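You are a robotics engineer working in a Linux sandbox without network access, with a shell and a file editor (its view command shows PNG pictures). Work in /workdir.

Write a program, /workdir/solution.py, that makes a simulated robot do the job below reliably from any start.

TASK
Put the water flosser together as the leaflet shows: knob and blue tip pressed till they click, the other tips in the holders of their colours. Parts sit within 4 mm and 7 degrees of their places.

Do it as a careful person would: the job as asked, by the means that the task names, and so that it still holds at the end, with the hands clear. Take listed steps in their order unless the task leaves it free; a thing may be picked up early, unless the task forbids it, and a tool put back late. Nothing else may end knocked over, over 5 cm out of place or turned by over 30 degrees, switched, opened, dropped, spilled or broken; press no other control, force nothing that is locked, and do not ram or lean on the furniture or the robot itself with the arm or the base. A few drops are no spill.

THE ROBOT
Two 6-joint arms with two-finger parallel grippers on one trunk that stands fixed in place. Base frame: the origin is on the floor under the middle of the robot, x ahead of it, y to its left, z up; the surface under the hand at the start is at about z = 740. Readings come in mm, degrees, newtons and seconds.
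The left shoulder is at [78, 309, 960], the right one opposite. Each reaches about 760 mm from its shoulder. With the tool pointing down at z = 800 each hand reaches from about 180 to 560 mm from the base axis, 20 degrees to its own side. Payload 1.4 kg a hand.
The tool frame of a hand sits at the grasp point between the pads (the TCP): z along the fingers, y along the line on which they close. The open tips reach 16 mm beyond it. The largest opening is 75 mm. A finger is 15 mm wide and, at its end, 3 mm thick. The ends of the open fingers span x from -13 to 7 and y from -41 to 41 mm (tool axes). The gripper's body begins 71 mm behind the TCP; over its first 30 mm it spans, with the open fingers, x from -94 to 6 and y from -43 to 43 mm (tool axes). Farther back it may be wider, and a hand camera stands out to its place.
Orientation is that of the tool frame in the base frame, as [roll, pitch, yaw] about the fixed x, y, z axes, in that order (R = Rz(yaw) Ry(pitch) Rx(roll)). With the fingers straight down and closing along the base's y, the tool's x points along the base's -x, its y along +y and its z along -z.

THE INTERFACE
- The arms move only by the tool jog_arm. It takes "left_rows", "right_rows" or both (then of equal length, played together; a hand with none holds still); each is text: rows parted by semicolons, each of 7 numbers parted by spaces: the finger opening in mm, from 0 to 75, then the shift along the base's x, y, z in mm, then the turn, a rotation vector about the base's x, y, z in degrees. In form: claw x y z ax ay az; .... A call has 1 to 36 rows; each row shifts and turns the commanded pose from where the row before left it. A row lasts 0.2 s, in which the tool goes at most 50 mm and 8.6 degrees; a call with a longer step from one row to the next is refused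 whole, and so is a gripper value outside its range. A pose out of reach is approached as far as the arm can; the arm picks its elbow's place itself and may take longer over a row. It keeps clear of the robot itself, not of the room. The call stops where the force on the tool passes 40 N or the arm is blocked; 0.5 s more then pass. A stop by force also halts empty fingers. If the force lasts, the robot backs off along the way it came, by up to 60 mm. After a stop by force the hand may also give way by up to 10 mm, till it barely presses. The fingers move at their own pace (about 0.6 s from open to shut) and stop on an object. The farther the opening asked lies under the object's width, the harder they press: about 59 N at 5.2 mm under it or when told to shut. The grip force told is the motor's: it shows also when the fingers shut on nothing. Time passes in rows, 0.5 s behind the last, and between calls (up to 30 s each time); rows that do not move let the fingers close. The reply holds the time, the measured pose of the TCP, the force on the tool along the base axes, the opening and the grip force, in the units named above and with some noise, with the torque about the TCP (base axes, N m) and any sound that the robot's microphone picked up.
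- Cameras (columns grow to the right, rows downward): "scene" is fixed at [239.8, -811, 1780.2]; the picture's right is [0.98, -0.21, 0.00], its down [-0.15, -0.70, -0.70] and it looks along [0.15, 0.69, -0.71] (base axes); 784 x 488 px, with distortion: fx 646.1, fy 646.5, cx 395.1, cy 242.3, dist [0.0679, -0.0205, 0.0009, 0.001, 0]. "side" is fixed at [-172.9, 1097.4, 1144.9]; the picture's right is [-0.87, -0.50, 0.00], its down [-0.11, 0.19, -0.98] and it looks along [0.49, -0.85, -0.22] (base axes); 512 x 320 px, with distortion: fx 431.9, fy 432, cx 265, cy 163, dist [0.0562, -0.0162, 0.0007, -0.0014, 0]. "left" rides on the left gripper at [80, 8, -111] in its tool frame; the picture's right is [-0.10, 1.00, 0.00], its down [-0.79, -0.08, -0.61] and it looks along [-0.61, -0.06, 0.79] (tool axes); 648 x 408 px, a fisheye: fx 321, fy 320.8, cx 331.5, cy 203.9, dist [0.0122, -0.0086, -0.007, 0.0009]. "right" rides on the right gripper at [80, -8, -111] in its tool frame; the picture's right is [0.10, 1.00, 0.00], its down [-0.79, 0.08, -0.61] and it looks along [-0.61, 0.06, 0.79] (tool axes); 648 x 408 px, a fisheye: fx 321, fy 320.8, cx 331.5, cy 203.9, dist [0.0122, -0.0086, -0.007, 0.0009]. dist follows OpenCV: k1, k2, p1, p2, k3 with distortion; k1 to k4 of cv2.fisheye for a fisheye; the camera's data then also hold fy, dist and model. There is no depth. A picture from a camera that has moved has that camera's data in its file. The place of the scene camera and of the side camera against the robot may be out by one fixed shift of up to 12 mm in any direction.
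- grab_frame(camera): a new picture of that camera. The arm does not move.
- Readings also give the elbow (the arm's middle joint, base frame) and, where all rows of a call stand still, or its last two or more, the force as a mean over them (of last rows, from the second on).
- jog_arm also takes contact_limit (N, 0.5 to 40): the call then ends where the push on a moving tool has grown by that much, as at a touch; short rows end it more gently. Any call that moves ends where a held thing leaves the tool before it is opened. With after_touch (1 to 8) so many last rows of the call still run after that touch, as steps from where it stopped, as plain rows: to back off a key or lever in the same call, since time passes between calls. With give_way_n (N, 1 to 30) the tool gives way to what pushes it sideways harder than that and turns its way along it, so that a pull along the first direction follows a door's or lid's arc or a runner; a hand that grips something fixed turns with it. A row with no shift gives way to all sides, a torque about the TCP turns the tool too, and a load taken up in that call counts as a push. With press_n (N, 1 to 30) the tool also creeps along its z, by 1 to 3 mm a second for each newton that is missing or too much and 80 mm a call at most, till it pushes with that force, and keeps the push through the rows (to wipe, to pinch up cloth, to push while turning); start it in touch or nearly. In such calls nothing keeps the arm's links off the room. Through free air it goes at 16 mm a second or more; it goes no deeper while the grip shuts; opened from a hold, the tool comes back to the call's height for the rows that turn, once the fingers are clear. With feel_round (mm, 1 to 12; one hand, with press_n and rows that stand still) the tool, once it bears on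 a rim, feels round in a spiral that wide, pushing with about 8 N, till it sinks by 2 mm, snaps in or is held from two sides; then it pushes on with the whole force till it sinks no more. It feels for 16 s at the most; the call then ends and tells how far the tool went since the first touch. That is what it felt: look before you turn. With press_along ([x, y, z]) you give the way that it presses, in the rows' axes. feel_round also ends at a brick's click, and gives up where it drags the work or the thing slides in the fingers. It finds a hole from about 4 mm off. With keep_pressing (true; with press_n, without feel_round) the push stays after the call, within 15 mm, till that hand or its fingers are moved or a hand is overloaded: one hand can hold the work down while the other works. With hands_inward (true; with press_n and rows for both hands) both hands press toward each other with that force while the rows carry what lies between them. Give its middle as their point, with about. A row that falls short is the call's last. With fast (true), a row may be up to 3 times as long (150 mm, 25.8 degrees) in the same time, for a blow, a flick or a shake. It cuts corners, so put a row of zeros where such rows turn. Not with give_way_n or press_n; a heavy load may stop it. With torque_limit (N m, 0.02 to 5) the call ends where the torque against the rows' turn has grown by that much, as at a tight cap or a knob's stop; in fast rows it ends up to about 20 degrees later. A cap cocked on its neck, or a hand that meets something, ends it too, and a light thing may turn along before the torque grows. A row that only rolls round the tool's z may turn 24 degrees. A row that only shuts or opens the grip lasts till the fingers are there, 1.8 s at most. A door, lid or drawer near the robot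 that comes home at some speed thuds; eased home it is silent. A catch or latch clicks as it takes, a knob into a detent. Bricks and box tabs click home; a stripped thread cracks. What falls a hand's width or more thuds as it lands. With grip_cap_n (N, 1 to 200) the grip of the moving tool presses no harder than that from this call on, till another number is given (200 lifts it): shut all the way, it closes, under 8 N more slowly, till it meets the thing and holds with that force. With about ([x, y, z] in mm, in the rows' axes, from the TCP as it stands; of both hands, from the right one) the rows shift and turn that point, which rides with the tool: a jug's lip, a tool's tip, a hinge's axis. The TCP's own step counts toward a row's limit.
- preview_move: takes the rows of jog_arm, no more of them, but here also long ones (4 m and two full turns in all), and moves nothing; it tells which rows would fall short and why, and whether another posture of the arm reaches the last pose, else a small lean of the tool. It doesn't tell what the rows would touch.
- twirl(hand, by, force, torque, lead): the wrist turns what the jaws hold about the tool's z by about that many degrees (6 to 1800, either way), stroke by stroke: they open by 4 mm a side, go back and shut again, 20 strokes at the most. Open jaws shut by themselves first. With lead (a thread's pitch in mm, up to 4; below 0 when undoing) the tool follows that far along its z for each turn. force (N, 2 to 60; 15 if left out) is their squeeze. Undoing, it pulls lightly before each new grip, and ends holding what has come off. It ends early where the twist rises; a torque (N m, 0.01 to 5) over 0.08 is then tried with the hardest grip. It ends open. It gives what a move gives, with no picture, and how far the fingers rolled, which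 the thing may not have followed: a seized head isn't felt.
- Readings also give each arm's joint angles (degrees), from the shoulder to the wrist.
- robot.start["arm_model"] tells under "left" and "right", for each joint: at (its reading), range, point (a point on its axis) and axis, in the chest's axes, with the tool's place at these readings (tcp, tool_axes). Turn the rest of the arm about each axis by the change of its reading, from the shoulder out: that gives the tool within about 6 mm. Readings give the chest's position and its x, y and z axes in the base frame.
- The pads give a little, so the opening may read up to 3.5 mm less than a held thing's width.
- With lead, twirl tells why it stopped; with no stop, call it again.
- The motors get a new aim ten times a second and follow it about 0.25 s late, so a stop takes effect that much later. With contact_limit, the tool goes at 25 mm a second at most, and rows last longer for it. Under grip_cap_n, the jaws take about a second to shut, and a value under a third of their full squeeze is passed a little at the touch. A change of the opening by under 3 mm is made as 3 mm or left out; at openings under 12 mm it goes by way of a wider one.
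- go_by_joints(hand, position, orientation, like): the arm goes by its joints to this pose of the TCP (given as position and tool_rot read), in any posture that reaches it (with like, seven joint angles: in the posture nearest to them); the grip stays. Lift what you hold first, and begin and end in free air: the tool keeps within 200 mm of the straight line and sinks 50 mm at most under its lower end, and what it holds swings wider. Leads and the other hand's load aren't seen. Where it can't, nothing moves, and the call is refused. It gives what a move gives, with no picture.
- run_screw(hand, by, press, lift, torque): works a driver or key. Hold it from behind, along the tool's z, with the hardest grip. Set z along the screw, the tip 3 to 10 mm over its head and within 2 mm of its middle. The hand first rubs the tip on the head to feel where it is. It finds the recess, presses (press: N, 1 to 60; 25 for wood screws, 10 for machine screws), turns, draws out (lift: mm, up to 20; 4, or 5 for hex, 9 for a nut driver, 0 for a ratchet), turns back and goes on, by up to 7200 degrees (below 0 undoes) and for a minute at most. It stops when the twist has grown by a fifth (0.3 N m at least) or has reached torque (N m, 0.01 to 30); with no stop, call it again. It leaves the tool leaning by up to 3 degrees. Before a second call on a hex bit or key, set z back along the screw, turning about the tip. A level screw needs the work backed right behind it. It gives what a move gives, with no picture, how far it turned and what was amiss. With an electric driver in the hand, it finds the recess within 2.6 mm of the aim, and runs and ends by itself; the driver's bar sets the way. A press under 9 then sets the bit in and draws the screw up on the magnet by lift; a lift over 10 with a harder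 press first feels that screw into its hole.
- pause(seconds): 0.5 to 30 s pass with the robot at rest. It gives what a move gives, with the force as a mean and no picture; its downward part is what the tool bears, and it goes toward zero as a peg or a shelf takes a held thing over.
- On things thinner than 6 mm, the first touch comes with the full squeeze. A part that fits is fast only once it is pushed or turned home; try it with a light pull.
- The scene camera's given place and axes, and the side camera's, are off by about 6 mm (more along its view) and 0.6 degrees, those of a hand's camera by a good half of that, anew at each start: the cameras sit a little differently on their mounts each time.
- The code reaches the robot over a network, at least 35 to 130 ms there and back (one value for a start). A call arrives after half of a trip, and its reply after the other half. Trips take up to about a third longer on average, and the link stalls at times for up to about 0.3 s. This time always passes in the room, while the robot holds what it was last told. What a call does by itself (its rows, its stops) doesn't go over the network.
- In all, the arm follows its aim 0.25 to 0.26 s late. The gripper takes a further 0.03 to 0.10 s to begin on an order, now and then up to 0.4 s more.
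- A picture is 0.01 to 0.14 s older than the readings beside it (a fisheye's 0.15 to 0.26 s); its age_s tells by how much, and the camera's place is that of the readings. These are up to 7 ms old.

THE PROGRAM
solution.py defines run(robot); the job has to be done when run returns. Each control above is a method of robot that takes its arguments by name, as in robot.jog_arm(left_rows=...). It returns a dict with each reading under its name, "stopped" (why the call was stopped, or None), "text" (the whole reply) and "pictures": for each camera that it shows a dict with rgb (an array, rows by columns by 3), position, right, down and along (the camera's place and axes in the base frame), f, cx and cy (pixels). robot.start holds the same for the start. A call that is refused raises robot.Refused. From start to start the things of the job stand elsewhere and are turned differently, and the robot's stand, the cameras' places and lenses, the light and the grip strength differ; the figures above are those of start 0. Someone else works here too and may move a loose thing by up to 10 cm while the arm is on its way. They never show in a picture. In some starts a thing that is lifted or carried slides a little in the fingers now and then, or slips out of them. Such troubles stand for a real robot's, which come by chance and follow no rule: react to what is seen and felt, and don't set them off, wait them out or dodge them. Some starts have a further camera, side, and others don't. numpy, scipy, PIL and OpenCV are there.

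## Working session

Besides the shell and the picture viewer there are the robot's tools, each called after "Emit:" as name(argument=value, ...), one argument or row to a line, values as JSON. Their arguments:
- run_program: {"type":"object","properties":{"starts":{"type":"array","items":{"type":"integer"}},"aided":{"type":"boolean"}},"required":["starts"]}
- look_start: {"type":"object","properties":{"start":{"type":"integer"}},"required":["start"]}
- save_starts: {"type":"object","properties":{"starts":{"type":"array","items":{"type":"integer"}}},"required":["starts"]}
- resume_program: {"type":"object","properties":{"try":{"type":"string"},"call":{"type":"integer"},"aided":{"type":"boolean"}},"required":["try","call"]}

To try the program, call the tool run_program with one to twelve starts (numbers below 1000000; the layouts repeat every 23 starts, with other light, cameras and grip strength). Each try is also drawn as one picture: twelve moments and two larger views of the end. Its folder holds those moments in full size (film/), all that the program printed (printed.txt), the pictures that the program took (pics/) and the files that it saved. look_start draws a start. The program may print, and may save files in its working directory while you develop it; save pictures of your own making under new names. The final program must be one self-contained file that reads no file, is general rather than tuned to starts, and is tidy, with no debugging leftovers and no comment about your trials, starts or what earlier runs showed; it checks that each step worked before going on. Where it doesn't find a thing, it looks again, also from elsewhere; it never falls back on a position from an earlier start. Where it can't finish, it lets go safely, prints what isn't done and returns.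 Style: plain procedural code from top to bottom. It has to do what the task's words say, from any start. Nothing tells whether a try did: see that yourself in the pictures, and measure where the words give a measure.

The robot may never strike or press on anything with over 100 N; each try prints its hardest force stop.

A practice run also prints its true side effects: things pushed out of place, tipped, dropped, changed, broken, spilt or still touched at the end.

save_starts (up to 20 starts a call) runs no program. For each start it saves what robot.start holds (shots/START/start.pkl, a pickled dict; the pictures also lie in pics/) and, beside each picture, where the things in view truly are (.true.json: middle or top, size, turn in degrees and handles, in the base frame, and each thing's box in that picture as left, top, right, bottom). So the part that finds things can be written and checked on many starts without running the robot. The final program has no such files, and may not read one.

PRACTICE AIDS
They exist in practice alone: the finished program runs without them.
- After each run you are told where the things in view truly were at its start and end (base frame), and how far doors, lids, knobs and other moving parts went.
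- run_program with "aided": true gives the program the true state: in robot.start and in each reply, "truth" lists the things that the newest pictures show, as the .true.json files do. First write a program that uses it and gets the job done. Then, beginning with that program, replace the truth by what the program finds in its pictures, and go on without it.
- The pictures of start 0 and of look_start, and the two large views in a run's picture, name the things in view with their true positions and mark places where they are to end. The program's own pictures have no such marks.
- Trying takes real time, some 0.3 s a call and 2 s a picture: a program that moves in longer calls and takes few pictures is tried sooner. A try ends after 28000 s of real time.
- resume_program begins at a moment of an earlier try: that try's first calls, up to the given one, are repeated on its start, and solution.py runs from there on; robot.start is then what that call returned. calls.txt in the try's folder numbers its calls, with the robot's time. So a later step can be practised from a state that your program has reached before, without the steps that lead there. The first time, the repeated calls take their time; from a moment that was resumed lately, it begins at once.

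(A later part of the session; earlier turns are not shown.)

```bash
cd /workdir; cat src/c_plan.py
```

```text
# ---------------------------------------------------------------- room to move

SLAB = brick(None, 700, 835, 250, 880, x=40)
FAR = 60.0


def distance_to(solid, points):
    d = np.abs(points - solid['middle']) - solid['half']
    if solid['round']:
        across = length(points[..., :2] - solid['middle'][:2])
        wall = across - solid['half'][0]
        d = np.stack([np.maximum(wall, solid['bore'] - across) if solid['bore'] else wall, d[..., 2]], -1)
    return length(np.maximum(d, 0)) + np.minimum(d.max(-1), 0)


def gaps(balls, frames):
    """For each set of balls its least distance to the table, to the robot's slab and to each of these things."""
    out = [(balls[..., 2] - balls[..., 3]).min(-1) - TABLE,
           (distance_to(SLAB, balls[..., :3]) - balls[..., 3]).min(-1)]
    for name, T in frames.items():
        local = apply(inv(T), balls[..., :3])
        low = np.min([solid['middle'] - solid['half'] for solid in SOLIDS[name]], 0)
        high = np.max([solid['middle'] + solid['half'] for solid in SOLIDS[name]], 0)
        near = np.maximum(low - local, local - high).max(-1) < FAR + balls[..., 3]
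        gap = np.full(near.shape, FAR)
        gap[near] = np.min([distance_to(solid, local[near]) for solid in SOLIDS[name]], 0) - balls[near][:, 3]
        out.append(gap.min(-1))
    return np.minimum(np.stack(out, -1), FAR)


def part_balls(name):
    """Balls that cover a round part."""
    balls = []
    for solid in SOLIDS[name]:
        radius, half = solid['half'][0], solid['half'][2]
        size = max(min(radius, half, 12), 3)
        heights = solid['middle'][2] + np.linspace(-1, 1, int(2 * half / size) + 1) * max(half - size, 0)
        for a in np.arange(0, 6.28, .785) if radius > size + 1 else [0]:
            ring = max(radius - size, 0)
            x, y = solid['middle'][:2] + ring * np.array([np.cos(a), np.sin(a)])
            balls.append(ball_grid([x], [y], heights, size))
    return np.vstack(balls)


def other_than(hand):
    return HANDS[1 - HANDS.index(hand)]


def strain(q):
    """Cost of a posture: infinite beyond the joints' limits, high near them."""
    spare = np.minimum(q - JOINT_LOW, JOINT_HIGH - q)
    cost = 3 * (ramp(spare, 22, 0) ** 2).sum(-1) + (q[..., 4] / 45) ** 2 + .4 * (q[..., 5] / 90) ** 2
    return np.where((spare > 0).all(-1), cost, np.inf)


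def path_room(hand, path, width):
    """Least distance from everything at each posture, for the arm and what it holds."""
    frames, load = true_links(hand, path), held_by(hand)
    balls = body_balls(frames, width)
    if load:
        balls = np.concatenate([balls, placed(frames[-1] @ rest[load], part_balls(load))], -2)
    other = body_balls(true_links(other_than(hand)), opening[other_than(hand)])[2 * len(FINGER)::2]
    apart = length(balls[:, ::2, None, :3] - other[:, :3]) - balls[:, ::2, None, 3] - other[:, 3] - 30
    others = {name: T for name, T in known().items() if not rides(name, hand)}
    return np.minimum(gaps(balls, others).min(-1), apart.min((1, 2)))


def route(hand, goal, width):
    """Waypoints in joint space that keep well clear, or as clear as the two ends allow; None if there are none."""
    detours = [np.zeros(6)] + [size * np.array(way) for size in (7, 15, 26, 40)
                               for way in ((0, -1, 0, .6, 0, 0), (0, -1.3, .8, .4, 0, 0))]
    first, last = (np.clip(q + detours, np.minimum(JOINT_LOW, q), np.maximum(JOINT_HIGH, q)) for q in (read[hand], goal))
    best, least = None, np.inf
    for i, j in sorted(itertools.product(range(len(detours)), repeat=2), key=sum):
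        corners = [read[hand], first[i], last[j], goal]
        path = np.vstack([np.linspace(a, b, int(np.abs((b - a) * [1, 1, 1, .6, .5, .3]).max() / 2) + 2)
                          for a, b in zip(corners, corners[1:])])
        room = path_room(hand, path, width)
        gone = np.r_[0, np.cumsum(length(np.diff(true_links(hand, path)[-1][:, :3, 3], axis=0)))]
        wanted = np.minimum(30, np.minimum(room[0] + .25 * gone, room[-1] + .25 * (gone[-1] - gone)) - 2)
        lack = (wanted - room).max()
        if lack < least and room[-1] > 0 and room.min() > min(8, room[0] - 2, room[-1] - 2):
            best, least = corners[1:], lack
        if least <= 0:
            break
    return best


# ---------------------------------------------------------------- grips

# Where the fingers may take each part: the height of their lowest corner, the width there, the squeeze, a cost.
HOLDS = {'knob': [(4, 26, 200, 0)], 'lid': [(14, 15, 200, 0)], 'tank': [(55, 58, 25, 0), (75, 58, 25, .5)],
         'wand': [(62, 30, 200, 0), (82, 30, 200, .5)], 'base': [(50, 40, 200, 0)],
         **{tip: [(18, 14, 200, 0), (42, 4.5, 200, 1.5)] for tip in TIPS}}
TILTS = (-15, 0, 10, 20, 30, 40, 50, 60, 70, 90)
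SPINS = np.arange(0, 360, 12)
BACK = 70.0
tried = []      # hands and tool poses that haven't yet put the present part in its place


def grip_frame(height, tilt):
    """The tool in a part's frame, leaning by tilt, with the part's axis well inside the pads."""
    inset = 13 * np.cos(tilt * RAD) - 5.5
    return shift(-inset, 0, height - 13 * min(0, np.sin(tilt * RAD))) @ turn('y', 180 - tilt) @ shift(-6, 0, -16)


def open_width(width):
    return min(75, width + 15)


def rate(hand, tools, width, frames, rise):
    """Cost of each tool pose for taking or leaving a part: there, backed off along the fingers, and risen."""
    cost = np.zeros(len(tools))
    for T in (T for user, T in tried if user == hand):
        cost += 2.5 * ramp(length(tools[:, :3, 3] - T[:3, 3]) + length(tools[:, :3, 2] - T[:3, 2]) / RAD, 40, 12)
    moves = [(shift(), shift(), 1), (shift(), shift(z=-BACK / 3), .3), (shift(), shift(z=-BACK), .3),
             (shift(z=rise), shift(), .3)]
    postures = [joints_to(hand, before @ tools @ after) for before, after, _ in moves]
    for q, (_, _, weight) in zip(postures, moves):
        cost += weight * strain(q)
    for q, (_, _, weight) in zip(postures, moves):
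        fit_for_it = np.isfinite(cost)
        if fit_for_it.any():
            gap = gaps(body_balls(true_links(hand, q[fit_for_it]), width), frames)
            cost[fit_for_it] += np.where(gap.min(-1) > 1, weight * 3 * (ramp(gap, 14, 1) ** 2).sum(-1), np.inf)
    return cost


def grips_of(name):
    """Tool frames in the part's frame, by kind of grip and by spin about its axis, and a cost for each kind."""
    kinds = list(itertools.product(HOLDS[name], TILTS))
    grips = np.array([turn('z', SPINS) @ grip_frame(hold[0], tilt) for hold, tilt in kinds])
    return grips, np.array([hold[3] + ((tilt - 22) / 28) ** 2 for hold, tilt in kinds])


def grip_costs(hand, name, tools, frames):
    return np.concatenate([rate(hand, group.reshape(-1, 4, 4), open_width(hold[1]), frames, 40) for hold, group
                           in zip(HOLDS[name], np.split(tools, len(HOLDS[name])))]).reshape(tools.shape[:2])


def ways_to_leave(name, goal):
    """Turns and slight leans that the held part may have at the goal, and what each costs."""
    hand, tool = parent[name], inv(rest[name])
    leans = np.array([nudge(np.r_[0, 0, 0, angle * tool[:3, 1]]) for angle in (0, -5, 5)])
    attitudes = (turn('z', np.arange(0, 360, 6)) @ leans[:, None]).reshape(-1, 4, 4)
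    others = {other: T for other, T in known().items() if not rides(other, name)}
    costs = rate(hand, goal @ attitudes @ tool, open_width(grasp[hand] + 1), others, 40)
    return attitudes, costs + np.repeat([0, 4, 4], 60)


def softness(hand, tools):
    """Cost of the arm's give under a downward push at each tool pose."""
    joints = links(FOOT[hand], joints_for(FOOT[hand], tools))
    give = sum(length((tools - joints[i])[..., :2, 3]) ** 2 / STIFFNESS[i] / 1000 for i in (1, 2, 3))
    return 1.2 * np.fmax(0, give - 4.3)


def plan_transfer(name, start, goal, frames):
    """The cheapest hand and grip with which the part can be taken at the start and left at the goal."""
    grips, liking = grips_of(name)
    others = {other: T for other, T in frames.items() if not rides(other, name)}
    best = dict(cost=np.inf)
    for hand in HANDS:
        taking = grip_costs(hand, name, start @ grips, {**frames, name: start})
        if np.isfinite(taking).any():
            leaving = grip_costs(hand, name, goal @ grips, others) + (name in CLICKING) * softness(hand, goal @ grips)
            costs = taking.min(1) + leaving.min(1) + liking
            kind = costs.argmin()
            if costs[kind] < best['cost']:
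                best = dict(cost=costs[kind], hand=hand, grip=grips[kind, taking[kind].argmin()],
                            hold=HOLDS[name][kind // len(TILTS)])
    return best


# ---------------------------------------------------------------- where the base should stand

FLOOR_PLAN = np.mgrid[300:701:20, -300:401:20, -180:180:10].astype(float)     # x, y and yaw of the base
BASE_RIM = np.vstack([ball_grid(np.linspace(-84, 84, 9), [-52, 52], [14], 12),
                      ball_grid([-84, 84], np.linspace(-31, 31, 4), [14], 12)])
front = []      # the least x at which a thing was found standing, up to which the table is sure to reach


def standing_at(spots):
    return shift(spots[..., 0], spots[..., 1], TABLE) @ turn('z', spots[..., 2])


def frames_with(base):
    """The frames of all things, were the base moved there with what it carries."""
    return {name: base @ inv(pose('base')) @ T if rides(name, 'base') else T for name, T in known().items()}


def elbow_room(spots):
    """How far the base would be from the other things at each spot."""
    others = {name: T for name, T in known().items() if not rides(name, 'base')}
    return gaps(placed(standing_at(spots), BASE_RIM), others)[..., 1:].min(-1)


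def outlook(base, names):
    """Cost of putting these parts on one after another, were the base standing there."""
    frames, total = frames_with(base), 0
    for name in names:
        goal = frames[PLACES[name][0]] @ PLACES[name][1]
        cost = min(plan_transfer(name, frames[name], goal, frames)['cost'], 20)
        total += cost + 2 * max(0, cost - 5.5)
        frames[name] = goal
    return total


def spot_of(T):
    return np.array([T[0, 3], T[1, 3], yaw_of(T)])


def apart(spots, spot):
    """How far the base's ends go from one spot to the other."""
    return np.hypot(length(spots[..., :2] - spot[:2]), 2 * wrap(spots[..., 2] - spot[2]))


def base_ways(count):
    """Clear ways over the table to a few spots at which the base is near and turns its holders to the robot."""
    spots, here = np.moveaxis(FLOOR_PLAN, 0, -1), spot_of(pose('base'))
    x, y, yaw = FLOOR_PLAN
    room = np.array([elbow_room(row) for row in spots])
    toll = np.where((room > 14) & (x > min(front[0] + 30, here[0] - 10)), 1 + 4 * ramp(room, 40, 14), np.inf)
    toll[[0, -1]] = toll[:, [0, -1]] = np.inf
    cost = np.where(apart(spots, here) < 30, toll + apart(spots, here) / 20, np.inf)
    steps = list(itertools.product((-1, 1), range(3)))
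    for _ in range(80):
        cost = np.minimum(cost, toll + np.min([np.roll(cost, way, axis) for way, axis in steps], 0))
    merit = ((x - 460) / 50) ** 2 + ((y - 60) / 70) ** 2 + (wrap(yaw + 85) / 35) ** 2 + 2 * ramp(room, 60, 20) + cost / 25
    ways = []
    while len(ways) < count and np.isfinite(merit.min()):
        cells = [np.unravel_index(merit.argmin(), merit.shape)]
        merit[apart(spots, spots[cells[0]]) < 70] = np.inf
        while apart(spots[cells[-1]], here) >= 30:
            around = [tuple((cells[-1] + way * np.eye(3, dtype=int)[axis]) % cost.shape) for way, axis in steps]
            cells.append(min(around, key=lambda cell: cost[cell]))
        ways.append(np.array([spots[cell] for cell in cells[::-1]]))
    return ways


def plan_stroke(way):
    """A hand and a grip on the cup with which the base can be drawn straight to a spot far along the way."""
    here, (grips, liking) = spot_of(pose('base')), grips_of('base')
    grips = shift(*CUP) @ grips
    for spot in way[::-2]:
        move = np.r_[spot[:2] - here[:2], wrap(spot[2] - here[2])]
        spots = here + np.linspace(0, 1, 17)[:, None] * move
        room = elbow_room(spots)
        if apart(spot, here) > 25 and abs(move[2]) < 125 and room.min() > min(18, room[0] - 2, room[-1] - 2):
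            path = standing_at(spots)
            costs = np.array([np.max([grip_costs(hand, 'base', T @ grips, frames_with(T)) for T in path[::4]], 0)
                              for hand in HANDS]) + liking[:, None]
            hand, kind, angle = np.unravel_index(costs.argmin(), costs.shape)
            if costs.min() < 9:
                return dict(cost=costs.min(), hand=HANDS[hand], grip=grips[kind, angle], hold=HOLDS['base'][0], path=path)
    return None


def plan_drag(names):
    """The next stroke towards a spot at which these parts go on much more easily; None if there is no need or no way."""
    now = outlook(pose('base'), names)
    if now > 3.7 * len(names) + 2:
        ways = base_ways(4)
        costs = [outlook(standing_at(way[-1]), names) for way in ways]
        for i in np.argsort(costs):
            stroke = plan_stroke(ways[i]) if costs[i] < now - 4 else None
            if stroke:
                return stroke
    return None


# ---------------------------------------------------------------- a place on the table

def plan_relay(name):
    """A transfer of the part, held or not, to a free spot on the table from which it can go on to its place."""
    spots = np.mgrid[front[0]:front[0] + 241:30, -300:301:30, 0:1].reshape(3, -1).T
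    others = {other: T for other, T in known().items() if not rides(other, name)}
    room = gaps(placed(standing_at(spots), ball_grid([0], [0], [20], 60)), others)[:, 1:].min(-1)
    merit = length(spots - [440, pose(name)[1, 3] / 3, 0]) + 8 * (FAR - room)
    stances = [shift()]
    if name in TIPS:
        stances = turn('z', np.arange(0, 360, 45)) @ SEARCHES[name][0][1][0] @ shift(z=-22)
    best = dict(cost=np.inf, total=np.inf)
    for _ in range(3 if name in TIPS else 8):
        spot = spots[merit.argmin()]
        merit[length(spots - spot) < 70] = np.inf
        for T in standing_at(spot) @ np.array(stances):
            if parent[name] in HANDS:
                plan = dict(cost=ways_to_leave(name, T)[1].min())
            else:
                plan = plan_transfer(name, pose(name), T, known())
            if plan['cost'] < best['total']:
                total = plan['cost'] + min(40, plan_transfer(name, T, place_of(name), known())['cost'])
                best = dict(plan, total=total, goal=T) if total < best['total'] else best
    return best
```

```bash
cd /workdir; cat src/d_move.py
```

```text
# ---------------------------------------------------------------- moving

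WEIGHTS = {'tank': 1.2, 'wand': 1.5, 'lid': .3}     # N
PARKED = np.array([15, 0, 95, 75, 0, 0])
FINE = [1, 3, 4]    # the joints that make small corrections: shoulder, wrist pitch and wrist side
aim = {}        # hand -> joint angles as commanded
claw = {}       # hand -> opening as commanded
droop = {}      # hand -> command less reading, in the middle of each joint's friction
rub = {}        # hand -> degrees by which each joint trails its command when it bears no weight
kick = {}       # hand -> how far beyond its friction a pulse must go to start each fine joint, downward and upward
astray = set()  # hands whose command is in doubt after a stop
clicked = set()     # parts that were heard to click into their places


def start_arms():
    for hand in HANDS:
        aim[hand], claw[hand], droop[hand] = read[hand], 75, np.zeros(6)
        rub[hand] = np.array([.45, .4, .45, .95, .75, .7])
        kick[hand] = np.array([[1.2, .5, .5]] * 2)


def note(reply):
    for hand in HANDS:
        note_joints(hand, joints_for(FOOT[hand], tool_as_read(reply, hand)))
        opening[hand] = reply[hand + '_grip_width']
    heard = reply['text'].partition('heard:')[2]
    if 'click' in heard or 'snap' in heard:
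        clicked.update(name for name in map(held_by, HANDS) if name in CLICKING)
    return reply


def rates(hand, point, q=None):
    """How a point that rides with the tool moves for one degree of each joint."""
    return (adjoint(shift(*-point)) @ joint_twists(true_links(hand, q)))[:3]


def lead(hand, point, force, q=None):
    """By how much the joints must be led for the point to press with the force."""
    return force @ rates(hand, point, q) / 1000 / RAD ** 2 / STIFFNESS


def at_ease(hand, q):
    """The command that holds the arm and its load at this posture, in the middle of the joints' friction."""
    weight = np.array([0, 0, WEIGHTS.get(held_by(hand), 0)])
    return q + droop[hand] + lead(hand, true_links(hand, q)[-1][:3, 3], weight, q)


def friction(hand, q):
    return rub[hand] + 1.75 * np.abs(weight_moments(q))


def spaced(corners, pace):
    """Postures along the corners, the tool going at most pace mm from one to the next."""
    out = []
    for a, b in zip(corners, corners[1:]):
        tools = links(np.eye(4), np.linspace(a, b, 9))[-1]
        steps = np.array([twist_of(T) for T in inv(tools[:-1]) @ tools[1:]])
        size = 8 * max(length(steps[:, :3]).max(), 5.5 * length(steps[:, 3:]).max())
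        out += list(np.linspace(a, b, int(size / pace) + 2)[1:])
    return out


def check_hold(hand):
    name = held_by(hand)
    if name and opening[hand] < .6 * grasp[hand]:
        settle(name, None, flat(pose(name)), [30, 30, .3, .2, .2, 6])
        missing.add(name)
        raise RuntimeError(f'the {name} slipped out of the {hand} hand')


def send(robot, hand, commands, **options):
    """Commands these joint angles in turn and lets the arm come to rest. Tells whether it ran to the end."""
    commands = spaced([aim[hand], *commands, commands[-1]], 44)
    for first in range(0, len(commands), 36):
        batch = [aim[hand], *commands[first:first + 36]]
        tools = links(FOOT[hand], np.array(batch))[-1]
        turns = Rotation.from_matrix((tools[1:] @ inv(tools[:-1]))[:, :3, :3]).as_rotvec(degrees=True)
        rows = np.c_[np.full(len(turns), claw[hand]), np.diff(tools[:, :3, 3], axis=0), turns]
        text = '; '.join(' '.join(f'{value:.3f}' for value in row) for row in rows)
        stopped = note(robot.jog_arm(**{hand + '_rows': text}, **options))['stopped']
        aim[hand] = read[hand] if stopped else batch[-1]
        if stopped:
            astray.add(hand)
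        check_hold(hand)
        if stopped:
            return False
    return True


def leading(hand, corners, pace):
    """Commands that take the joints along the corners, each led by its friction, and the way each last went."""
    at, way, commands = read[hand], np.zeros(6), []
    postures = [at, *spaced([at, *corners], pace)]
    for q in postures[1:-2] + spaced(postures[-3:], min(pace, 12)):
        moving = np.abs(q - at) > .1
        way = np.where(moving, np.sign(q - at), way)
        if not commands:
            commands.append(at_ease(hand, at) + way * friction(hand, at))
        at = np.where(moving, q, at)
        commands.append(at_ease(hand, at) + way * friction(hand, at))
    return commands, way


def drive(robot, hand, corners, pace):
    """Takes the joints along the corners through free air, and learns their friction from where they stop."""
    before = np.vstack([read[hand], *corners])
    commands, way = leading(hand, corners, pace)
    if not send(robot, hand, commands):
        raise RuntimeError(f'the {hand} arm was stopped on its way')
    q = read[hand]
    slid = (way * (q - before)).max(0) > .4
    surprise = slid * np.clip(aim[hand] - at_ease(hand, q) - way * friction(hand, q), -1.2, 1.2)
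    droop[hand] = droop[hand] + (.7 if hand in astray else .3) * surprise
    rub[hand] = np.clip(rub[hand] + .2 * way * surprise, 0, 2)


def line_to(hand, tool):
    """Postures that take the tool straight to this pose."""
    here = pose(hand)
    twist = twist_of(inv(here) @ tool)
    count = int(max(length(twist[:3]), 4 * length(twist[3:])) / 20) + 1
    corners = joints_to(hand, np.array([here @ nudge(twist * (i + 1) / count) for i in range(count)]))
    if not ((corners > JOINT_LOW - 4) & (corners < JOINT_HIGH + 4)).all():
        raise RuntimeError(f'the {hand} hand was sent out of reach')
    return list(corners)


def steer(robot, hand, tool, pace=12):
    drive(robot, hand, line_to(hand, tool), pace)


def home_in(robot, hand, point, goal, across, along):
    """Brings a point that rides with the tool to the goal, to within so much across and along the shoulder's way.

    Joints that are led slowly stick and then jump, so the last millimetres are made by short pulses."""
    local, steered = apply(inv(pose(hand)), point), 0
    for _ in range(12):
        point = apply(pose(hand), local)
        J = rates(hand, point)[:, FINE]
        need, sizes = np.linalg.solve(J, goal - point), length(J.T)
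        sideways = length(np.cross(J.T, J[:, 0])) / sizes[0]
        off = np.abs(need) * np.r_[sizes[0], sideways[1:]] > [along, .7 * across, .7 * across]
        if not off.any():
            break
        if np.abs(need).max() > 1.3 and steered < 3:
            steered += 1
            steer(robot, hand, shift(*(goal - point)) @ pose(hand), 8)
            continue
        need, way, before = np.clip(need, -1.3, 1.3) * off, (need > 0).astype(int), read[hand]
        pulse = np.sign(need) * (friction(hand, before)[FINE] + kick[hand][way, [0, 1, 2]]) + 1.2 * need
        middle, axes = at_ease(hand, before), np.eye(6)[FINE]
        send(robot, hand, [middle, middle + pulse @ axes, middle + .7 * need @ axes])
        short = np.sign(need) * (need - (read[hand] - before)[FINE])
        kick[hand][way, [0, 1, 2]] += np.clip(np.where(short > .6 * np.abs(need), short + .1, short), -.5, .35) * off
        kick[hand] = np.clip(kick[hand], -.3, 2.2)


def set_claw(robot, hand, width, squeeze=200):
    claw[hand] = width
    send(robot, hand, [at_ease(hand, read[hand])] * 5, grip_cap_n=squeeze)


def ease(robot, hand):
    """Takes the push out of the arm."""
    send(robot, hand, spaced([aim[hand], at_ease(hand, read[hand])], 15))


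def take_bearings(robot, hand):
    """Gives the arm a command that is known again, after a stop."""
    tool = links(FOOT[hand], read[hand])[-1]
    angles = Rotation.from_matrix(tool[:3, :3]).as_euler('xyz', degrees=True)
    aim[hand] = read[hand]
    note(robot.go_by_joints(hand=hand, position=tool[:3, 3].tolist(), orientation=angles.tolist()))
    astray.discard(hand)


def park(robot, hand):
    """Draws the arm back to its own side, clear of everything."""
    goals = PARKED * [SIDE[hand], 1, 1, 1, 1, 1] + np.outer(range(4), [6 * SIDE[hand], -10, 0, 5, 0, 0])
    goal = goals[np.argmax(np.minimum(path_room(hand, goals, opening[hand]), 50))]
    corners = route(hand, goal, opening[hand]) if np.abs(goal - read[hand]).max() > 5 else None
    if corners is not None:
        drive(robot, hand, corners, 36)


def travel(robot, hand, tools, width=None, room=0):
    """Parks the other arm and goes by a clear way to the first pose with so much room. Tells whether there was one."""
    park(robot, other_than(hand))
    span = max(opening[hand], width or 0)
    for goal in joints_to(hand, np.array(tools)):
        if np.isfinite(goal).all() and path_room(hand, goal[None], span)[0] > room:
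            corners = route(hand, goal, span)
            if corners is not None:
                claw[hand] = claw[hand] if width is None else width
                drive(robot, hand, corners, 30)
                return True
    return False
```

```bash
cd /workdir; cat src/e_task.py
```

```text
# ---------------------------------------------------------------- looking

VANTAGES = ((380, 230, 970, -25, 0), (400, 150, 1000, -50, 25), (400, 380, 980, 10, 20), (330, 200, 1000, -65, 0),
            (480, 200, 1020, -20, 20), (280, 300, 960, 0, -15))


def look(robot, camera):
    """Takes a picture and updates everything that it shows."""
    view = make_view(robot.grab_frame(camera=camera)['pictures'][camera], camera)
    view['seen'] = {name: track(view, name) for name in THINGS if name in rest}
    return view


def lacking(names):
    return [name for name in names if name not in rest or name in missing]


def height_of(name):
    return (inv(place_of(name)) @ pose(name))[2, 3]


def entered(name):
    """Whether the part has gone in past the rim of its place."""
    T = inv(place_of(name)) @ pose(name)
    return length(T[:2, 3]) < (10 if name in HOLDERS else 14) and -9 < T[2, 3] < PLACES[name][2] - 3.5 and lean_of(T) < 15


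def in_place(name):
    if lacking([name]) or parent[name] != PLACES[name][0]:
        return False
    T = inv(place_of(name)) @ pose(name)
    return name in clicked if name in CLICKING else length(T[:2, 3]) < 4 and T[2, 3] < 3.5 and lean_of(T) < 8


def find(views, name, fallen=False):
    if search(views, name, fallen):
        if name in TIPS and 'block' in rest and lean_of(pose(name)) < 20:
            spin(name, yaw_of(pose('block')) - yaw_of(pose(name)))
        if name in PLACES and PLACES[name][0] in rest and entered(name):
            hand_over(name, PLACES[name][0])
        else:
            clicked.discard(name)


def look_about(robot, hand):
    """Looks with the hand's camera and the scene's, and finds what stands on the table elsewhere than it did."""
    views = [look(robot, hand), look(robot, 'scene')]
    for name in lacking(THINGS):
        if parent.get(name) is None:
            find(views, name)
    return views


def vantages(robot):
    """Takes the free hands in turn to places from which they see the table, and gives the views from each."""
    for (x, y, z, bearing, tilt), hand in itertools.product(VANTAGES, HANDS):
        tool = shift(x, SIDE[hand] * y, z) @ turn('z', SIDE[hand] * bearing) @ turn('y', 180 - tilt)
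        if not held_by(hand) and travel(robot, hand, shift(z=[0, 40, 80]) @ tool, 75, 30):
            views = look_about(robot, hand)
            check_fingers(views[0], hand)
            yield views


def look_round(robot):
    """Looks at the table once with each hand, ready to see that a part in its place sits too high."""
    for name in ORDER:
        if in_place(name) and name not in CLICKING:
            loosen(name, [0, 0, 1.5, 1, 1, 0])
    list(itertools.islice(vantages(robot), 2))


def survey(robot, names):
    """Looks over the table till these things are found, standing or fallen."""
    for views in vantages(robot):
        for name in lacking(names):
            if parent.get(name) not in HANDS:
                find(views, name, True)
        if not lacking(names):
            return
    unseen = lacking(names)
    missing.difference_update(unseen)
    raise RuntimeError('not seen anywhere: ' + ', '.join(unseen))


# ---------------------------------------------------------------- taking and leaving

def raised(hand, tool, most):
    """The pose raised by as much of this height as the arm reaches."""
    tools = shift(z=np.linspace(most, 0, 8)) @ tool
    return tools[np.argmax(strain(joints_to(hand, tools)) < strain(joints_to(hand, tool)) + 3)]


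def check_still(name, before):
    if name in missing or length(twist_of(inv(before) @ pose(name))) > 25:
        raise RuntimeError(f'the {name} was not where it had been')


def approach(robot, name, plan):
    """Brings the open fingers round the part, by sight."""
    hand, before = plan['hand'], pose(name)

    def backed(distance):
        return pose(name) @ plan['grip'] @ shift(z=-distance)

    tried.append((hand, backed(0)))
    if not travel(robot, hand, [raised(hand, backed(BACK), up) for up in (70, 0)], open_width(plan['hold'][1])):
        raise RuntimeError(f'there was no clear way to the {name}')
    seen = look_about(robot, hand)[0]['seen'][name] > 0
    for distance in (BACK, BACK / 2.2, 0):
        if not seen and not distance:
            missing.add(name)
        check_still(name, before)
        steer(robot, hand, backed(distance))
        seen |= look(robot, hand)['seen'][name] > 0
    for _ in range(3):
        off = np.abs((inv(backed(0)) @ pose(hand))[:3, 3])
        if off[1] < (2 if name == 'base' else .8) and off.max() < (3 if name == 'base' else 2):
            break
        home_in(robot, hand, pose(hand)[:3, 3], backed(0)[:3, 3], .8, 1.5)
        look(robot, hand)


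def grip(robot, name, plan):
    """Closes the fingers on the part."""
    hand, (_, width, squeeze, _) = plan['hand'], plan['hold']
    set_claw(robot, hand, 0, squeeze)
    grasp[hand] = opening[hand]
    if abs(opening[hand] - width + 1) > min(3.5, width / 2):
        loosen(name, *upset(name))
        raise RuntimeError(f'the fingers missed the {name}')
    hand_over(name, hand)
    loosen(name, [.3, 1, .3, 2, .7, 2], pose(hand))
    look(robot, hand)


def lift(robot, name):
    hand = parent[name]
    steer(robot, hand, raised(hand, pose(hand), 40))
    look(robot, hand)


def withdraw(robot, hand):
    """Opens the fingers and backs off along them."""
    if claw[hand] == 0:
        set_claw(robot, hand, open_width(opening[hand] + 1))
    tools = pose(hand) @ shift(z=np.linspace(-BACK, 0, 6))
    steer(robot, hand, tools[np.argmax(np.isfinite(strain(joints_to(hand, tools))))])


def let_go(robot, name, carrier, local, doubt):
    """Leaves the held thing at this frame of its carrier, and looks how it rests."""
    hand = parent[name]
    ease(robot, hand)
    settle(name, carrier, local, doubt)
    withdraw(robot, hand)
    look_about(robot, hand)


def carry(robot, name, goal):
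    """Takes the held part over the goal, in the attitude that suits the arm best. Gives that attitude."""
    hand = parent[name]
    attitudes, costs = ways_to_leave(name, goal)
    for i in np.argsort(costs)[:min(4, np.isfinite(costs).sum())]:
        tool = goal @ attitudes[i] @ inv(rest[name])
        if travel(robot, hand, [raised(hand, shift(z=PLACES[name][2] + 25) @ tool, up) for up in (40, 0)]):
            tried.append((hand, tool))
            look_about(robot, hand)
            return attitudes[i]
    raise RuntimeError(f'there was no clear way for the {name}')


def set_down(robot, name):
    """Leaves the held part at a free spot on the table."""
    hand, plan = parent[name], plan_relay(name)
    if not np.isfinite(plan['cost']):
        raise RuntimeError(f'there was no free spot for the {name}')
    goal = plan['goal'] @ carry(robot, name, plan['goal'])
    for height in (15, 4):
        steer(robot, hand, shift(z=height) @ goal @ inv(rest[name]), 8)
        look(robot, hand)
    send(robot, hand, leading(hand, line_to(hand, shift(z=-6) @ goal @ inv(rest[name])), 3)[0])
    let_go(robot, name, None, plan['goal'], [5, 5, .3, .5, .5, 10])


def drag_base(robot, plan):
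    hand = plan['hand']
    approach(robot, 'base', plan)
    grip(robot, 'base', plan)
    tools = plan['path'] @ inv(pose('base')) @ pose(hand)
    postures = joints_to(hand, shift(z=pose(hand)[2, 3] - tools[:, 2, 3]) @ tools)
    if np.isfinite(postures).all():
        send(robot, hand, leading(hand, list(postures[1:]), 10)[0])
    let_go(robot, 'base', None, flat(pose('base')), [4, 4, .3, .2, .2, 4])


# ---------------------------------------------------------------- putting parts on

TRIALS = ((0, 0), (0, 0), (-1.8, 0), (1.8, 0), (0, 1.6), (0, -1.6), (-3.6, 0), (3.6, 0))


def dipped(hand, point, q, depth):
    """The posture at which the shoulder alone has let the point down by so much; it moves most steadily alone."""
    return q + np.eye(6)[1] * depth / -rates(hand, point, q)[2, 1]


def line_up(robot, name, attitude, aside):
    """Brings the held part to where the shoulder alone would dip it into the mouth of its place. Gives that mouth."""
    hand, rim = parent[name], PLACES[name][2]

    def mouth():
        return shift(*(turn('z', read[hand][0]) @ shift(*aside))[:3, 3]) @ place_of(name) @ shift(z=rim) @ attitude

    for height in (24, 7) if height_of(name) > rim + 25 else (7,):
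        q = dipped(hand, mouth()[:3, 3], joints_to(hand, mouth() @ inv(rest[name])), -height)
        if not np.isfinite(q).all():
            raise RuntimeError(f'the place of the {name} was out of reach')
        steer(robot, hand, true_links(hand, q)[-1])
        look(robot, hand if height > 7 else 'scene')
    for last in (False, False, False, True):
        look(robot, hand)
        point = pose(name)[:3, 3]
        way = rates(hand, point)[:, 1] / -rates(hand, point)[2, 1]
        gap = (point - mouth()[:3, 3])[2]
        if last or length(point + gap * way - mouth()[:3, 3]) < .6 and 2 < gap < 10:
            return mouth()[:3, 3]
        home_in(robot, hand, point, mouth()[:3, 3] - 6 * way, .45, 3)


def insert(robot, name, mouth):
    """Lets the part down through the mouth with a light push. Gives the tool's pose at which it would be home."""
    hand, point, rim = parent[name], pose(name)[:3, 3], PLACES[name][2]
    seat = dipped(hand, point, read[hand], point[2] - mouth[2] + rim)
    if length((true_links(hand, seat)[-1] @ rest[name])[:2, 3] - mouth[:2]) > 2.5:
        entry = dipped(hand, point, read[hand], point[2] - mouth[2] + 4)
        seat = joints_to(hand, shift(z=4 - rim) @ true_links(hand, entry)[-1])
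        send(robot, hand, leading(hand, [entry], 3)[0])
    commands = leading(hand, [seat], 3)[0]
    send(robot, hand, commands + spaced([commands[-1], commands[-1] + lead(hand, point, np.array([0, 0, -3]))], 8))
    return true_links(hand, seat)[-1]


def press(robot, name, seat, most):
    """Pushes down harder and harder, and against any drift, till the part has clicked or is home.

    An arm that is held far off its command for long counts as blocked, so the hard pushes are short ones."""
    hand = parent[name]
    for force in range(6, most + 1, 3):
        if name in clicked or name not in CLICKING and height_of(name) < 1.5 or hand in astray:
            break
        point, q = pose(name)[:3, 3], joints_to(hand, shift(z=max(0, pose(hand)[2, 3] - seat[2, 3])) @ seat)
        drift = (rates(hand, point) @ (read[hand] - q))[:2]
        command = at_ease(hand, q) + lead(hand, point, np.r_[np.clip(-.35 * drift, -2.5, 2.5), -force])
        if length((true_links(hand, command)[-1] - pose(hand))[:3, 3]) < 100:
            send(robot, hand, spaced([aim[hand], command], 12))
        else:
            send(robot, hand, spaced([aim[hand], command, command, aim[hand]], 35))


def jostle(name):
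    """Allows that a push on the part has slid the base, or tilted its carrier in its seat."""
    loosen('base', [1.5, 1.5, 0, 0, 0, 1])
    if PLACES[name][0] != 'base':
        loosen(PLACES[name][0], [.3, .3, 0, 2.5, 2.5, 0])


def press_home(robot, name, seat, most):
    """Presses the part that has entered its place all the way in, lets go and sees how it sits."""
    carrier, local, _ = PLACES[name]
    press(robot, name, seat, 33 if name in CLICKING else most)
    height, doubt = (0, .3) if name in clicked else (max(0, height_of(name)), 2.5)
    local = local @ turn('z', yaw_of(inv(place_of(name)) @ pose(name)))
    jostle(name)
    let_go(robot, name, carrier, local @ shift(z=height), [.7, .7, doubt, 1.5, 1.5, .1])
    if in_place(name):
        settle(name, carrier, local, [.7, .7, .3, .4, .4, .1])
        tried.clear()


def put(robot, name):
    """Puts the held part into its place."""
    hand, carrier = parent[name], PLACES[name][0]
    before = pose(carrier)
    attitude = carry(robot, name, place_of(name))
    for aside in TRIALS:
        check_still(carrier, before)
        seat = insert(robot, name, line_up(robot, name, attitude, aside))
        look(robot, hand)
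        if not entered(name):
            press(robot, name, seat, 6)
            jostle(name)
            look(robot, hand)
        if name in clicked or entered(name):
            press_home(robot, name, seat, 12)
            return
        ease(robot, hand)
        steer(robot, hand, shift(z=12) @ pose(hand))
        loosen(name, *upset(name))
    raise RuntimeError(f'the {name} would not go in')


# ---------------------------------------------------------------- the job

counts = collections.Counter()      # how often each thing has been tried


def once_more(key, most):
    """Counts a try and tells whether it is one of so many in a row; after those, one is left out."""
    counts[key] += 1
    return counts[key] % (most + 1) > 0


def undone():
    """The parts that aren't in their places: one that is held first, then in the leaflet's order."""
    return sorted((name for name in ORDER if not in_place(name)), key=lambda name: parent.get(name) not in HANDS)


def take(robot, name):
    """Takes the part up and brings it to its place, or to where it can be taken better; or presses it home."""
    plan = plan_transfer(name, pose(name), place_of(name), known())
    relay = plan_relay(name) if plan['cost'] > 15 and not entered(name) else dict(total=np.inf)
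    plan = relay if relay['total'] < min(plan['cost'], 35) else plan
    if not np.isfinite(plan['cost']):
        tried.clear()
        missing.add(name)
        raise RuntimeError(f'no grip suited the {name}')
    hand = plan['hand']
    approach(robot, name, plan)
    if in_place(name):
        withdraw(robot, hand)
        return
    grip(robot, name, plan)
    if entered(name) and (name in CLICKING or once_more(('press', name), 2)):
        press_home(robot, name, shift(z=-max(height_of(name), 2)) @ pose(hand), 21)
    else:
        lift(robot, name)
        (set_down if plan is relay else put)(robot, name)


def step(robot, name):
    """Does the next thing that brings the part nearer to its place."""
    carrier, held = PLACES[name][0], parent.get(name) in HANDS
    needed = ['base', carrier] + [name] * (not held)
    if lacking(needed):
        survey(robot, needed)
    elif held and (name in clicked or entered(name)):
        press_home(robot, name, pose(parent[name]), 12)
    elif held:
        ready = carrier == 'base' or in_place(carrier)
        (put if ready and once_more(('put', name), 3) else set_down)(robot, name)
    else:
        free = not rides('wand', 'base') and counts['strokes'] < 8
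        stroke = plan_drag([part for part in undone() if part in rest]) if free else None
        if stroke:
            counts.update({'strokes': 1, name: -1})
            drag_base(robot, stroke)
        else:
            take(robot, name)


def recover(robot):
    """Gets the hands out of the way after a mishap."""
    for hand in HANDS:
        name = held_by(hand)
        if name == 'base':
            let_go(robot, name, None, flat(pose(name)), [4, 4, .3, .2, .2, 4])
        elif path_room(hand, read[hand][None], opening[hand])[0] < 25:
            if not name:
                withdraw(robot, hand)
            elif name not in clicked and not entered(name):
                ease(robot, hand)
                lift(robot, name)


def put_away(robot, hand):
    """Ends with the hand empty and clear of the work."""
    name = held_by(hand)
    if name and (name in clicked or entered(name)):
        press_home(robot, name, pose(hand), 12)
    elif name:
        set_down(robot, name)
    park(robot, hand)


def attempt(robot, action, *arguments):
    """Runs the action and, if it goes wrong, says so and recovers."""
    try:
        for hand in list(astray):
            take_bearings(robot, hand)
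        action(robot, *arguments)
    except (RuntimeError, ValueError, robot.Refused) as mishap:
        print('Mishap:', mishap)
        if action is not recover:
            attempt(robot, recover)


def run(robot):
    start_filter(robot.start)
    start_arms()
    views = [make_view(robot.start['pictures'][camera], camera) for camera in ('scene', *HANDS)]
    for hand, view in zip(HANDS, views[1:]):
        check_fingers(view, hand)
    for name in THINGS:
        find(views, name)
    attempt(robot, look_round)
    if lacking(THINGS):
        attempt(robot, survey, THINGS)
    front.append(min((T[0, 3] for T in known().values()), default=400))
    for _ in range(3):
        while undone() and counts[undone()[0]] < 16:
            counts[undone()[0]] += 1
            attempt(robot, step, undone()[0])
        attempt(robot, look_round)
        if not undone():
            break
    for hand in HANDS * 2:
        attempt(robot, put_away, hand)
    print('Not done: ' + ', '.join(undone()) if undone() else 'The flosser is put together.')
```

```bash
cd /workdir; ls runs | tail -20; cat dev/brief.sh; cat dev/show.sh; cat dev/t_cost.py; cat dev/exp.sh; cat dev/build.sh; cat dev/tail.py 2>/dev/null | head -120; ls dev
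```

```text
017_start104
017_start105
018_start103
019_start103
020_start103
021_start102
022_start124
022_start126
023_start106
023_start107
023_start108
023_start109
023_start110
023_start111
023_start112
023_start113
023_start114
023_start115
023_start116
023_start117
#!/bin/bash
# brief.sh RUN... : one short block a run
for d in $(for r in "$@"; do ls -d /workdir/runs/$(printf %03d ${r%%:*})_start$([[ $r == *:* ]] && echo ${r##*:} || echo "*"); done); do echo "--- $(basename $d)"
grep -E "== |!!|Mishap|Not done|insert|dragged|survey|MOVED|Error|END|press|bearings|line [0-9]+, in" $d/log.txt | grep -vE "^\[0\] search" | sed -E 's/ +/ /g; s/\[ /[/g; s/ \]/]/g; s/== PUT [a-z]+//; s/^\[[0-9]+\] insert, gap.*/ins/; s/^\[[0-9]+\] press calls ([0-9]+).*/pr\1/; s/^\[[0-9]+\] !! jog_arm None \[.heard: ([a-z ]+).\]/<\1>/; s/^\[[0-9]+\] == STEP [a-z]+ True/OK;/; s/^\[[0-9]+\] == STEP [a-z]+ False/no;/; s/== TAKE //; s/^\[[0-9]+\] *$//; s/array//g; s/; the commanded pose is now the measured one//; s/== ROUND (\[[^]]*\]).*/ROUND\1/; s/ pr0//; s/(base [^(]*)\(.*/\1/' | tr '\n' ' ' | sed -E 's/ +/ /g; s/ pr0//g' | cut -c1-${W:-1500}; echo; done
#!/bin/bash
# show.sh RUN [from-regex] [to-regex] : compact log
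r=$1; f=$(ls -d /workdir/runs/$(printf %03d ${r%%:*})_start$([[ $r == *:* ]] && echo ${r##*:} || echo "*"))/log.txt
grep -v drive $f | sed -E 's/ kick \[.*//; s/(look [a-z]+) [^|]*\|/\1 |/; s/ sd \[[^]]*\]//; s/  +/ /g; s/\[ /[/g; s/ \]/]/g' | grep -v "look scene" | awk "/${2:-.}/,/${3:-XXXXXX}/" | cut -c1-${W:-200}
from lib import *
load(globals(),'a','b','c')
def state(a,n):
    r,_,st=a.partition(':'); d=glob.glob('/workdir/runs/%03d_start%s'%(int(r),st or '*'))[0]
    log,states,ev=pickle.load(open(d+'/log.pkl','rb'))
    _,cam,s=[x for x in states if x[0]==n][0]
    restore(s[0]); read.update(s[1]); opening.update(s[2]); table_tone.update(s[3]); front[:]=s[-1]
if __name__=='__main__':
  for a in sys.argv[1:]:
    run,n,name=a.split(','); state(run,int(n))
    grips,liking=grips_of(name); frames=known(); start,goal=pose(name),place_of(name)
    print(a,spot_of(pose('base')),start[:3,3],yaw_of(start),yaw_of(goal))
    for hand in HANDS:
        t=grip_costs(hand,name,start@grips,frames); g=grip_costs(hand,name,goal@grips,{**frames,name:goal}); g2=grip_costs(hand,name,goal@grips,known(name))
        print(hand,'take',t.min(1).round(1),'\n   put',g.min(1).round(1),'\n   put2',g2.min(1).round(1))
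    print(liking.round(1))
#!/bin/bash
# exp.sh RUN CALL file.py : dev build that restores the state of that look and runs experiment(robot)
cd /workdir; dev/build.sh >/dev/null
python - "$@" <<'P' >> solution.py
import sys,glob,pickle,base64,zlib
r,_,st=sys.argv[1].partition(':'); d=glob.glob('/workdir/runs/%03d_start%s'%(int(r),st or '*'))[0]
st=[s for s in pickle.load(open(d+'/log.pkl','rb'))[1] if s[0]==int(sys.argv[2])][0][2]
print('import base64,zlib\nSAVED=pickle.loads(zlib.decompress(base64.b64decode(%r)))'%base64.b64encode(zlib.compress(pickle.dumps(st))))
print(open(sys.argv[3]).read())
print('''
def real_run(robot):
    restore(SAVED[0])
    for live,old in zip((read, opening, table_tone, aim, claw, droop, rub, kick, grasp, astray, clicked, counts),SAVED[1:]): live.update(old)
    front.extend(SAVED[-1]); tried.extend(SAVED[-2])
    DEV['n']=%d
    experiment(robot)
'''%int(sys.argv[2]))
P
#!/bin/bash
cd /workdir
cat src/[a-z]_*.py > solution.py
if [ "$1" != final ]; then sed '/^def layout/,/^    return d/d' dev/tools.py >> solution.py; cat dev/tail.py >> solution.py; fi
python -c "import ast;ast.parse(open('/workdir/solution.py').read())" && wc -l solution.py


# ======== development instrumentation (not part of the final program)
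import pickle, time, traceback
np.set_printoptions(precision=1, suppress=True, linewidth=220)
DEV = dict(n=0, log=[], truth={}, last=None, fresh=set(), pic=0)
import builtins; LOGF = open('log.txt', 'w'); real_print = builtins.print
def say(*a): real_print('[%d]' % DEV['n'], *a, flush=True, file=LOGF)
def print(*a):
    real_print(*a, flush=True, file=LOGF)
    if not str(a[0]).startswith('Mishap'): real_print(*a)
class Recorder:
    def __init__(s, robot):
        s.robot, s.Refused, s.start = robot, robot.Refused, robot.start
        DEV['log'].append(('start', {}, robot.start)); s.keep(robot.start)
    def keep(s, r):
        if r.get('truth'):
            P = true_poses(r['truth']); DEV['truth'].update(P); DEV['fresh'] = set(P); DEV['raw'] = {KEY.get(t['name']): t for t in r['truth']}
        if 'left_position' in r: DEV['last'] = r
    def __getattr__(s, name):
        def call(**k):
            r = getattr(s.robot, name)(**k); DEV['n'] += 1
            DEV['log'].append((name, k, r)); s.keep(r)
            extra = [l for l in r['text'].split('\n') if not l.startswith(('left_', 'right_', 'time_s', 'chest', 'stops so', 'stopped')) and 'joints allow' not in l] if name != 'grab_frame' else []
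            if r.get('stopped') or extra: say('  !!', name, r.get('stopped'), extra)
            return r
        return call
def spy(name, before=None, after=None):
    f = globals()[name]
    def g(*a, **k):
        x = before(*a, **k) if before else None
        r = f(*a, **k)
        if after: after(r, x, *a, **k)
        return r
    globals()[name] = g
def sd(node, other):
    H = adjoint(inv(shift(*pose(node)[:3, 3]))) @ (sensitivity(node) - sensitivity(other))
    return np.sqrt(np.diag(H @ cov @ H.T))
def after_look(view, x, robot, camera):
    name = DEV.get('part'); s = 'look %s ' % camera + ' '.join('%s:%.1f' % (n[:3], v) for n, v in view['seen'].items() if v)
    if name and name in rest:
        c = PLACES[name][0] if name in PLACES else 'base'
        if parent[name] in HANDS or parent[name] == c:
            ref = place_of(name) if name in PLACES else pose('base'); R = inv(ref) @ pose(name)
            s += ' | at %s lean %.1f sd %s' % (pose(name)[:3, 3] - ref[:3, 3], lean_of(R), sd(name, c)[:3])
            if name in DEV['fresh'] and c in DEV['fresh'] and name in PLACES:
                t = DEV['raw'][name]; s += ' TRUE %s tilt %s' % (DEV['truth'][name][:3, 3] - (DEV['truth'][c] @ PLACES[name][1])[:3, 3], t['tilt'])
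        if camera in HANDS and parent[name] in (None, camera):
            T = inv(pose(camera)) @ pose(name); s += ' | in tool %s axis %s' % (T[:3, 3], T[:3, 2] * 57.3)
    say(s)
    DEV.setdefault('states', []).append((DEV['n'], camera, copy.deepcopy((FILTER, read, opening, table_tone, aim, claw, droop, rub, kick, grasp, astray, clicked, counts, tried, front))))
    cv2.imwrite('o%03d.jpg' % DEV['n'], overlay(view)[..., ::-1])
def after_drive(r, x, robot, hand, corners, pace, *a, **k):
    F = np.array(DEV['last'][hand + '_force'])
    with np.printoptions(precision=2):
        say('   drive', hand[0], 'n%d' % len(corners), 'go', (true_links(hand, corners[-1])[-1] - x)[:3, 3].round(1), 'res', (pose(hand) - true_links(hand, corners[-1])[-1])[:3, 3].round(1), 'dq', read[hand] - corners[-1], 'F', F)
spy('look', after=after_look)
spy('drive', lambda robot, hand, *a, **k: pose(hand), after_drive)
def after_press(r, x, robot, name, *a):
    hand = parent[name]; say('   press calls', DEV['n'] - x, 'at', pose(name)[:3, 3] - place_of(name)[:3, 3], 'F', DEV['last'][hand + '_force'], DEV['last'][hand + '_wrist_torque'])
spy('press', lambda *a: DEV['n'], after_press)
spy('insert', lambda robot, name, m: say('   insert, gap %.1f' % (pose(name)[2, 3] - m[2])))
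spy('home_in', lambda robot, hand, p, *a: (DEV['n'], apply(inv(pose(hand)), p)), lambda r, x, robot, hand, p, g, *a: say('   home', g - p, 'calls', DEV['n'] - x[0], 'res', apply(pose(hand), x[1]) - g, 'kick', kick[hand].ravel(), 'rub', rub[hand], 'dr', droop[hand]))
spy('set_claw', after=lambda r, x, robot, hand, *a: say('   claw', a, opening[hand], DEV['last'][hand + '_grip_force']))
spy('approach', lambda robot, name, plan: (DEV.update(part=name), say('== TAKE', name, describe(plan), (spot_of(pose('base')), spot_of(plan['path'][-1])) if 'path' in plan else '')))
spy('drag_base', after=lambda *a: say('dragged', spot_of(pose('base')), errs(DEV['truth'])))
spy('step', after=lambda r, x, robot, name: say('== STEP', name, in_place(name)))
spy('set_down', lambda robot, name: say('== SET DOWN', name))
spy('look_round', after=lambda *a: say('== ROUND', undone(), ' '.join('%s%s' % (n[:3], (inv(place_of(n)) @ pose(n))[:3, 3]) for n in ORDER if n in rest and parent[n])))
spy('take_bearings', lambda robot, h: read[h], lambda r, x, robot, h: say('bearings', read[h] - x))
spy('put', lambda robot, name, *a: say('== PUT', name, *[x for x in a if isinstance(x, str)]))
spy('search', lambda views, name, *a: pose(name) if name in rest else None, lambda r, x, views, name, *a: say('search', name, r, (pose(name)[:3, 3], round(lean_of(pose(name)))) if name in rest else None, 'MOVED %.0f' % length((x - pose(name))[:3, 3]) if x is not None and length((x - pose(name))[:3, 3]) > 8 else ''))
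spy('survey', after=lambda *a: say('survey', errs(DEV['truth'])))
spy('check_fingers', after=lambda r, x, v, h: say('fingers', h, r))
EVENTS = []
real_run = run
def run(robot):
    t = time.time()
    try: real_run(Recorder(robot))
    except Exception: traceback.print_exc(); print(traceback.format_exc())
    say('END real %.0f s' % (time.time() - t))
    pickle.dump((DEV['log'], DEV.get('states'), EVENTS), open('log.pkl', 'wb'))
Cs.pkl
Cs2.pkl
brief.sh
build.sh
cal1.py
cal2.py
cal3.py
det.py
e1.py
e2.py
e3.py
e4.py
exp.sh
fr2.py
fr3.py
geo.py
hv.py
kin0.py
leaf.pkl
lib.py
map.py
mont.py
ov.py
show.sh
t_block.py
t_col.py
t_cost.py
t_costs.py
t_det.py
t_drag.py
t_fr.py
t_k.py
t_leaf.py
t_plan.py
t_trk.py
tail.py
tools.py
top.py
truthlib.py
vis0.py
x1.py
x2.py
```

```bash
cd /workdir; W=2500 dev/brief.sh 023:107 023:116
```

```text
ls: cannot access '/workdir/runs/019_start107': No such file or directory
ls: cannot access '/workdir/runs/019_start116': No such file or directory
```

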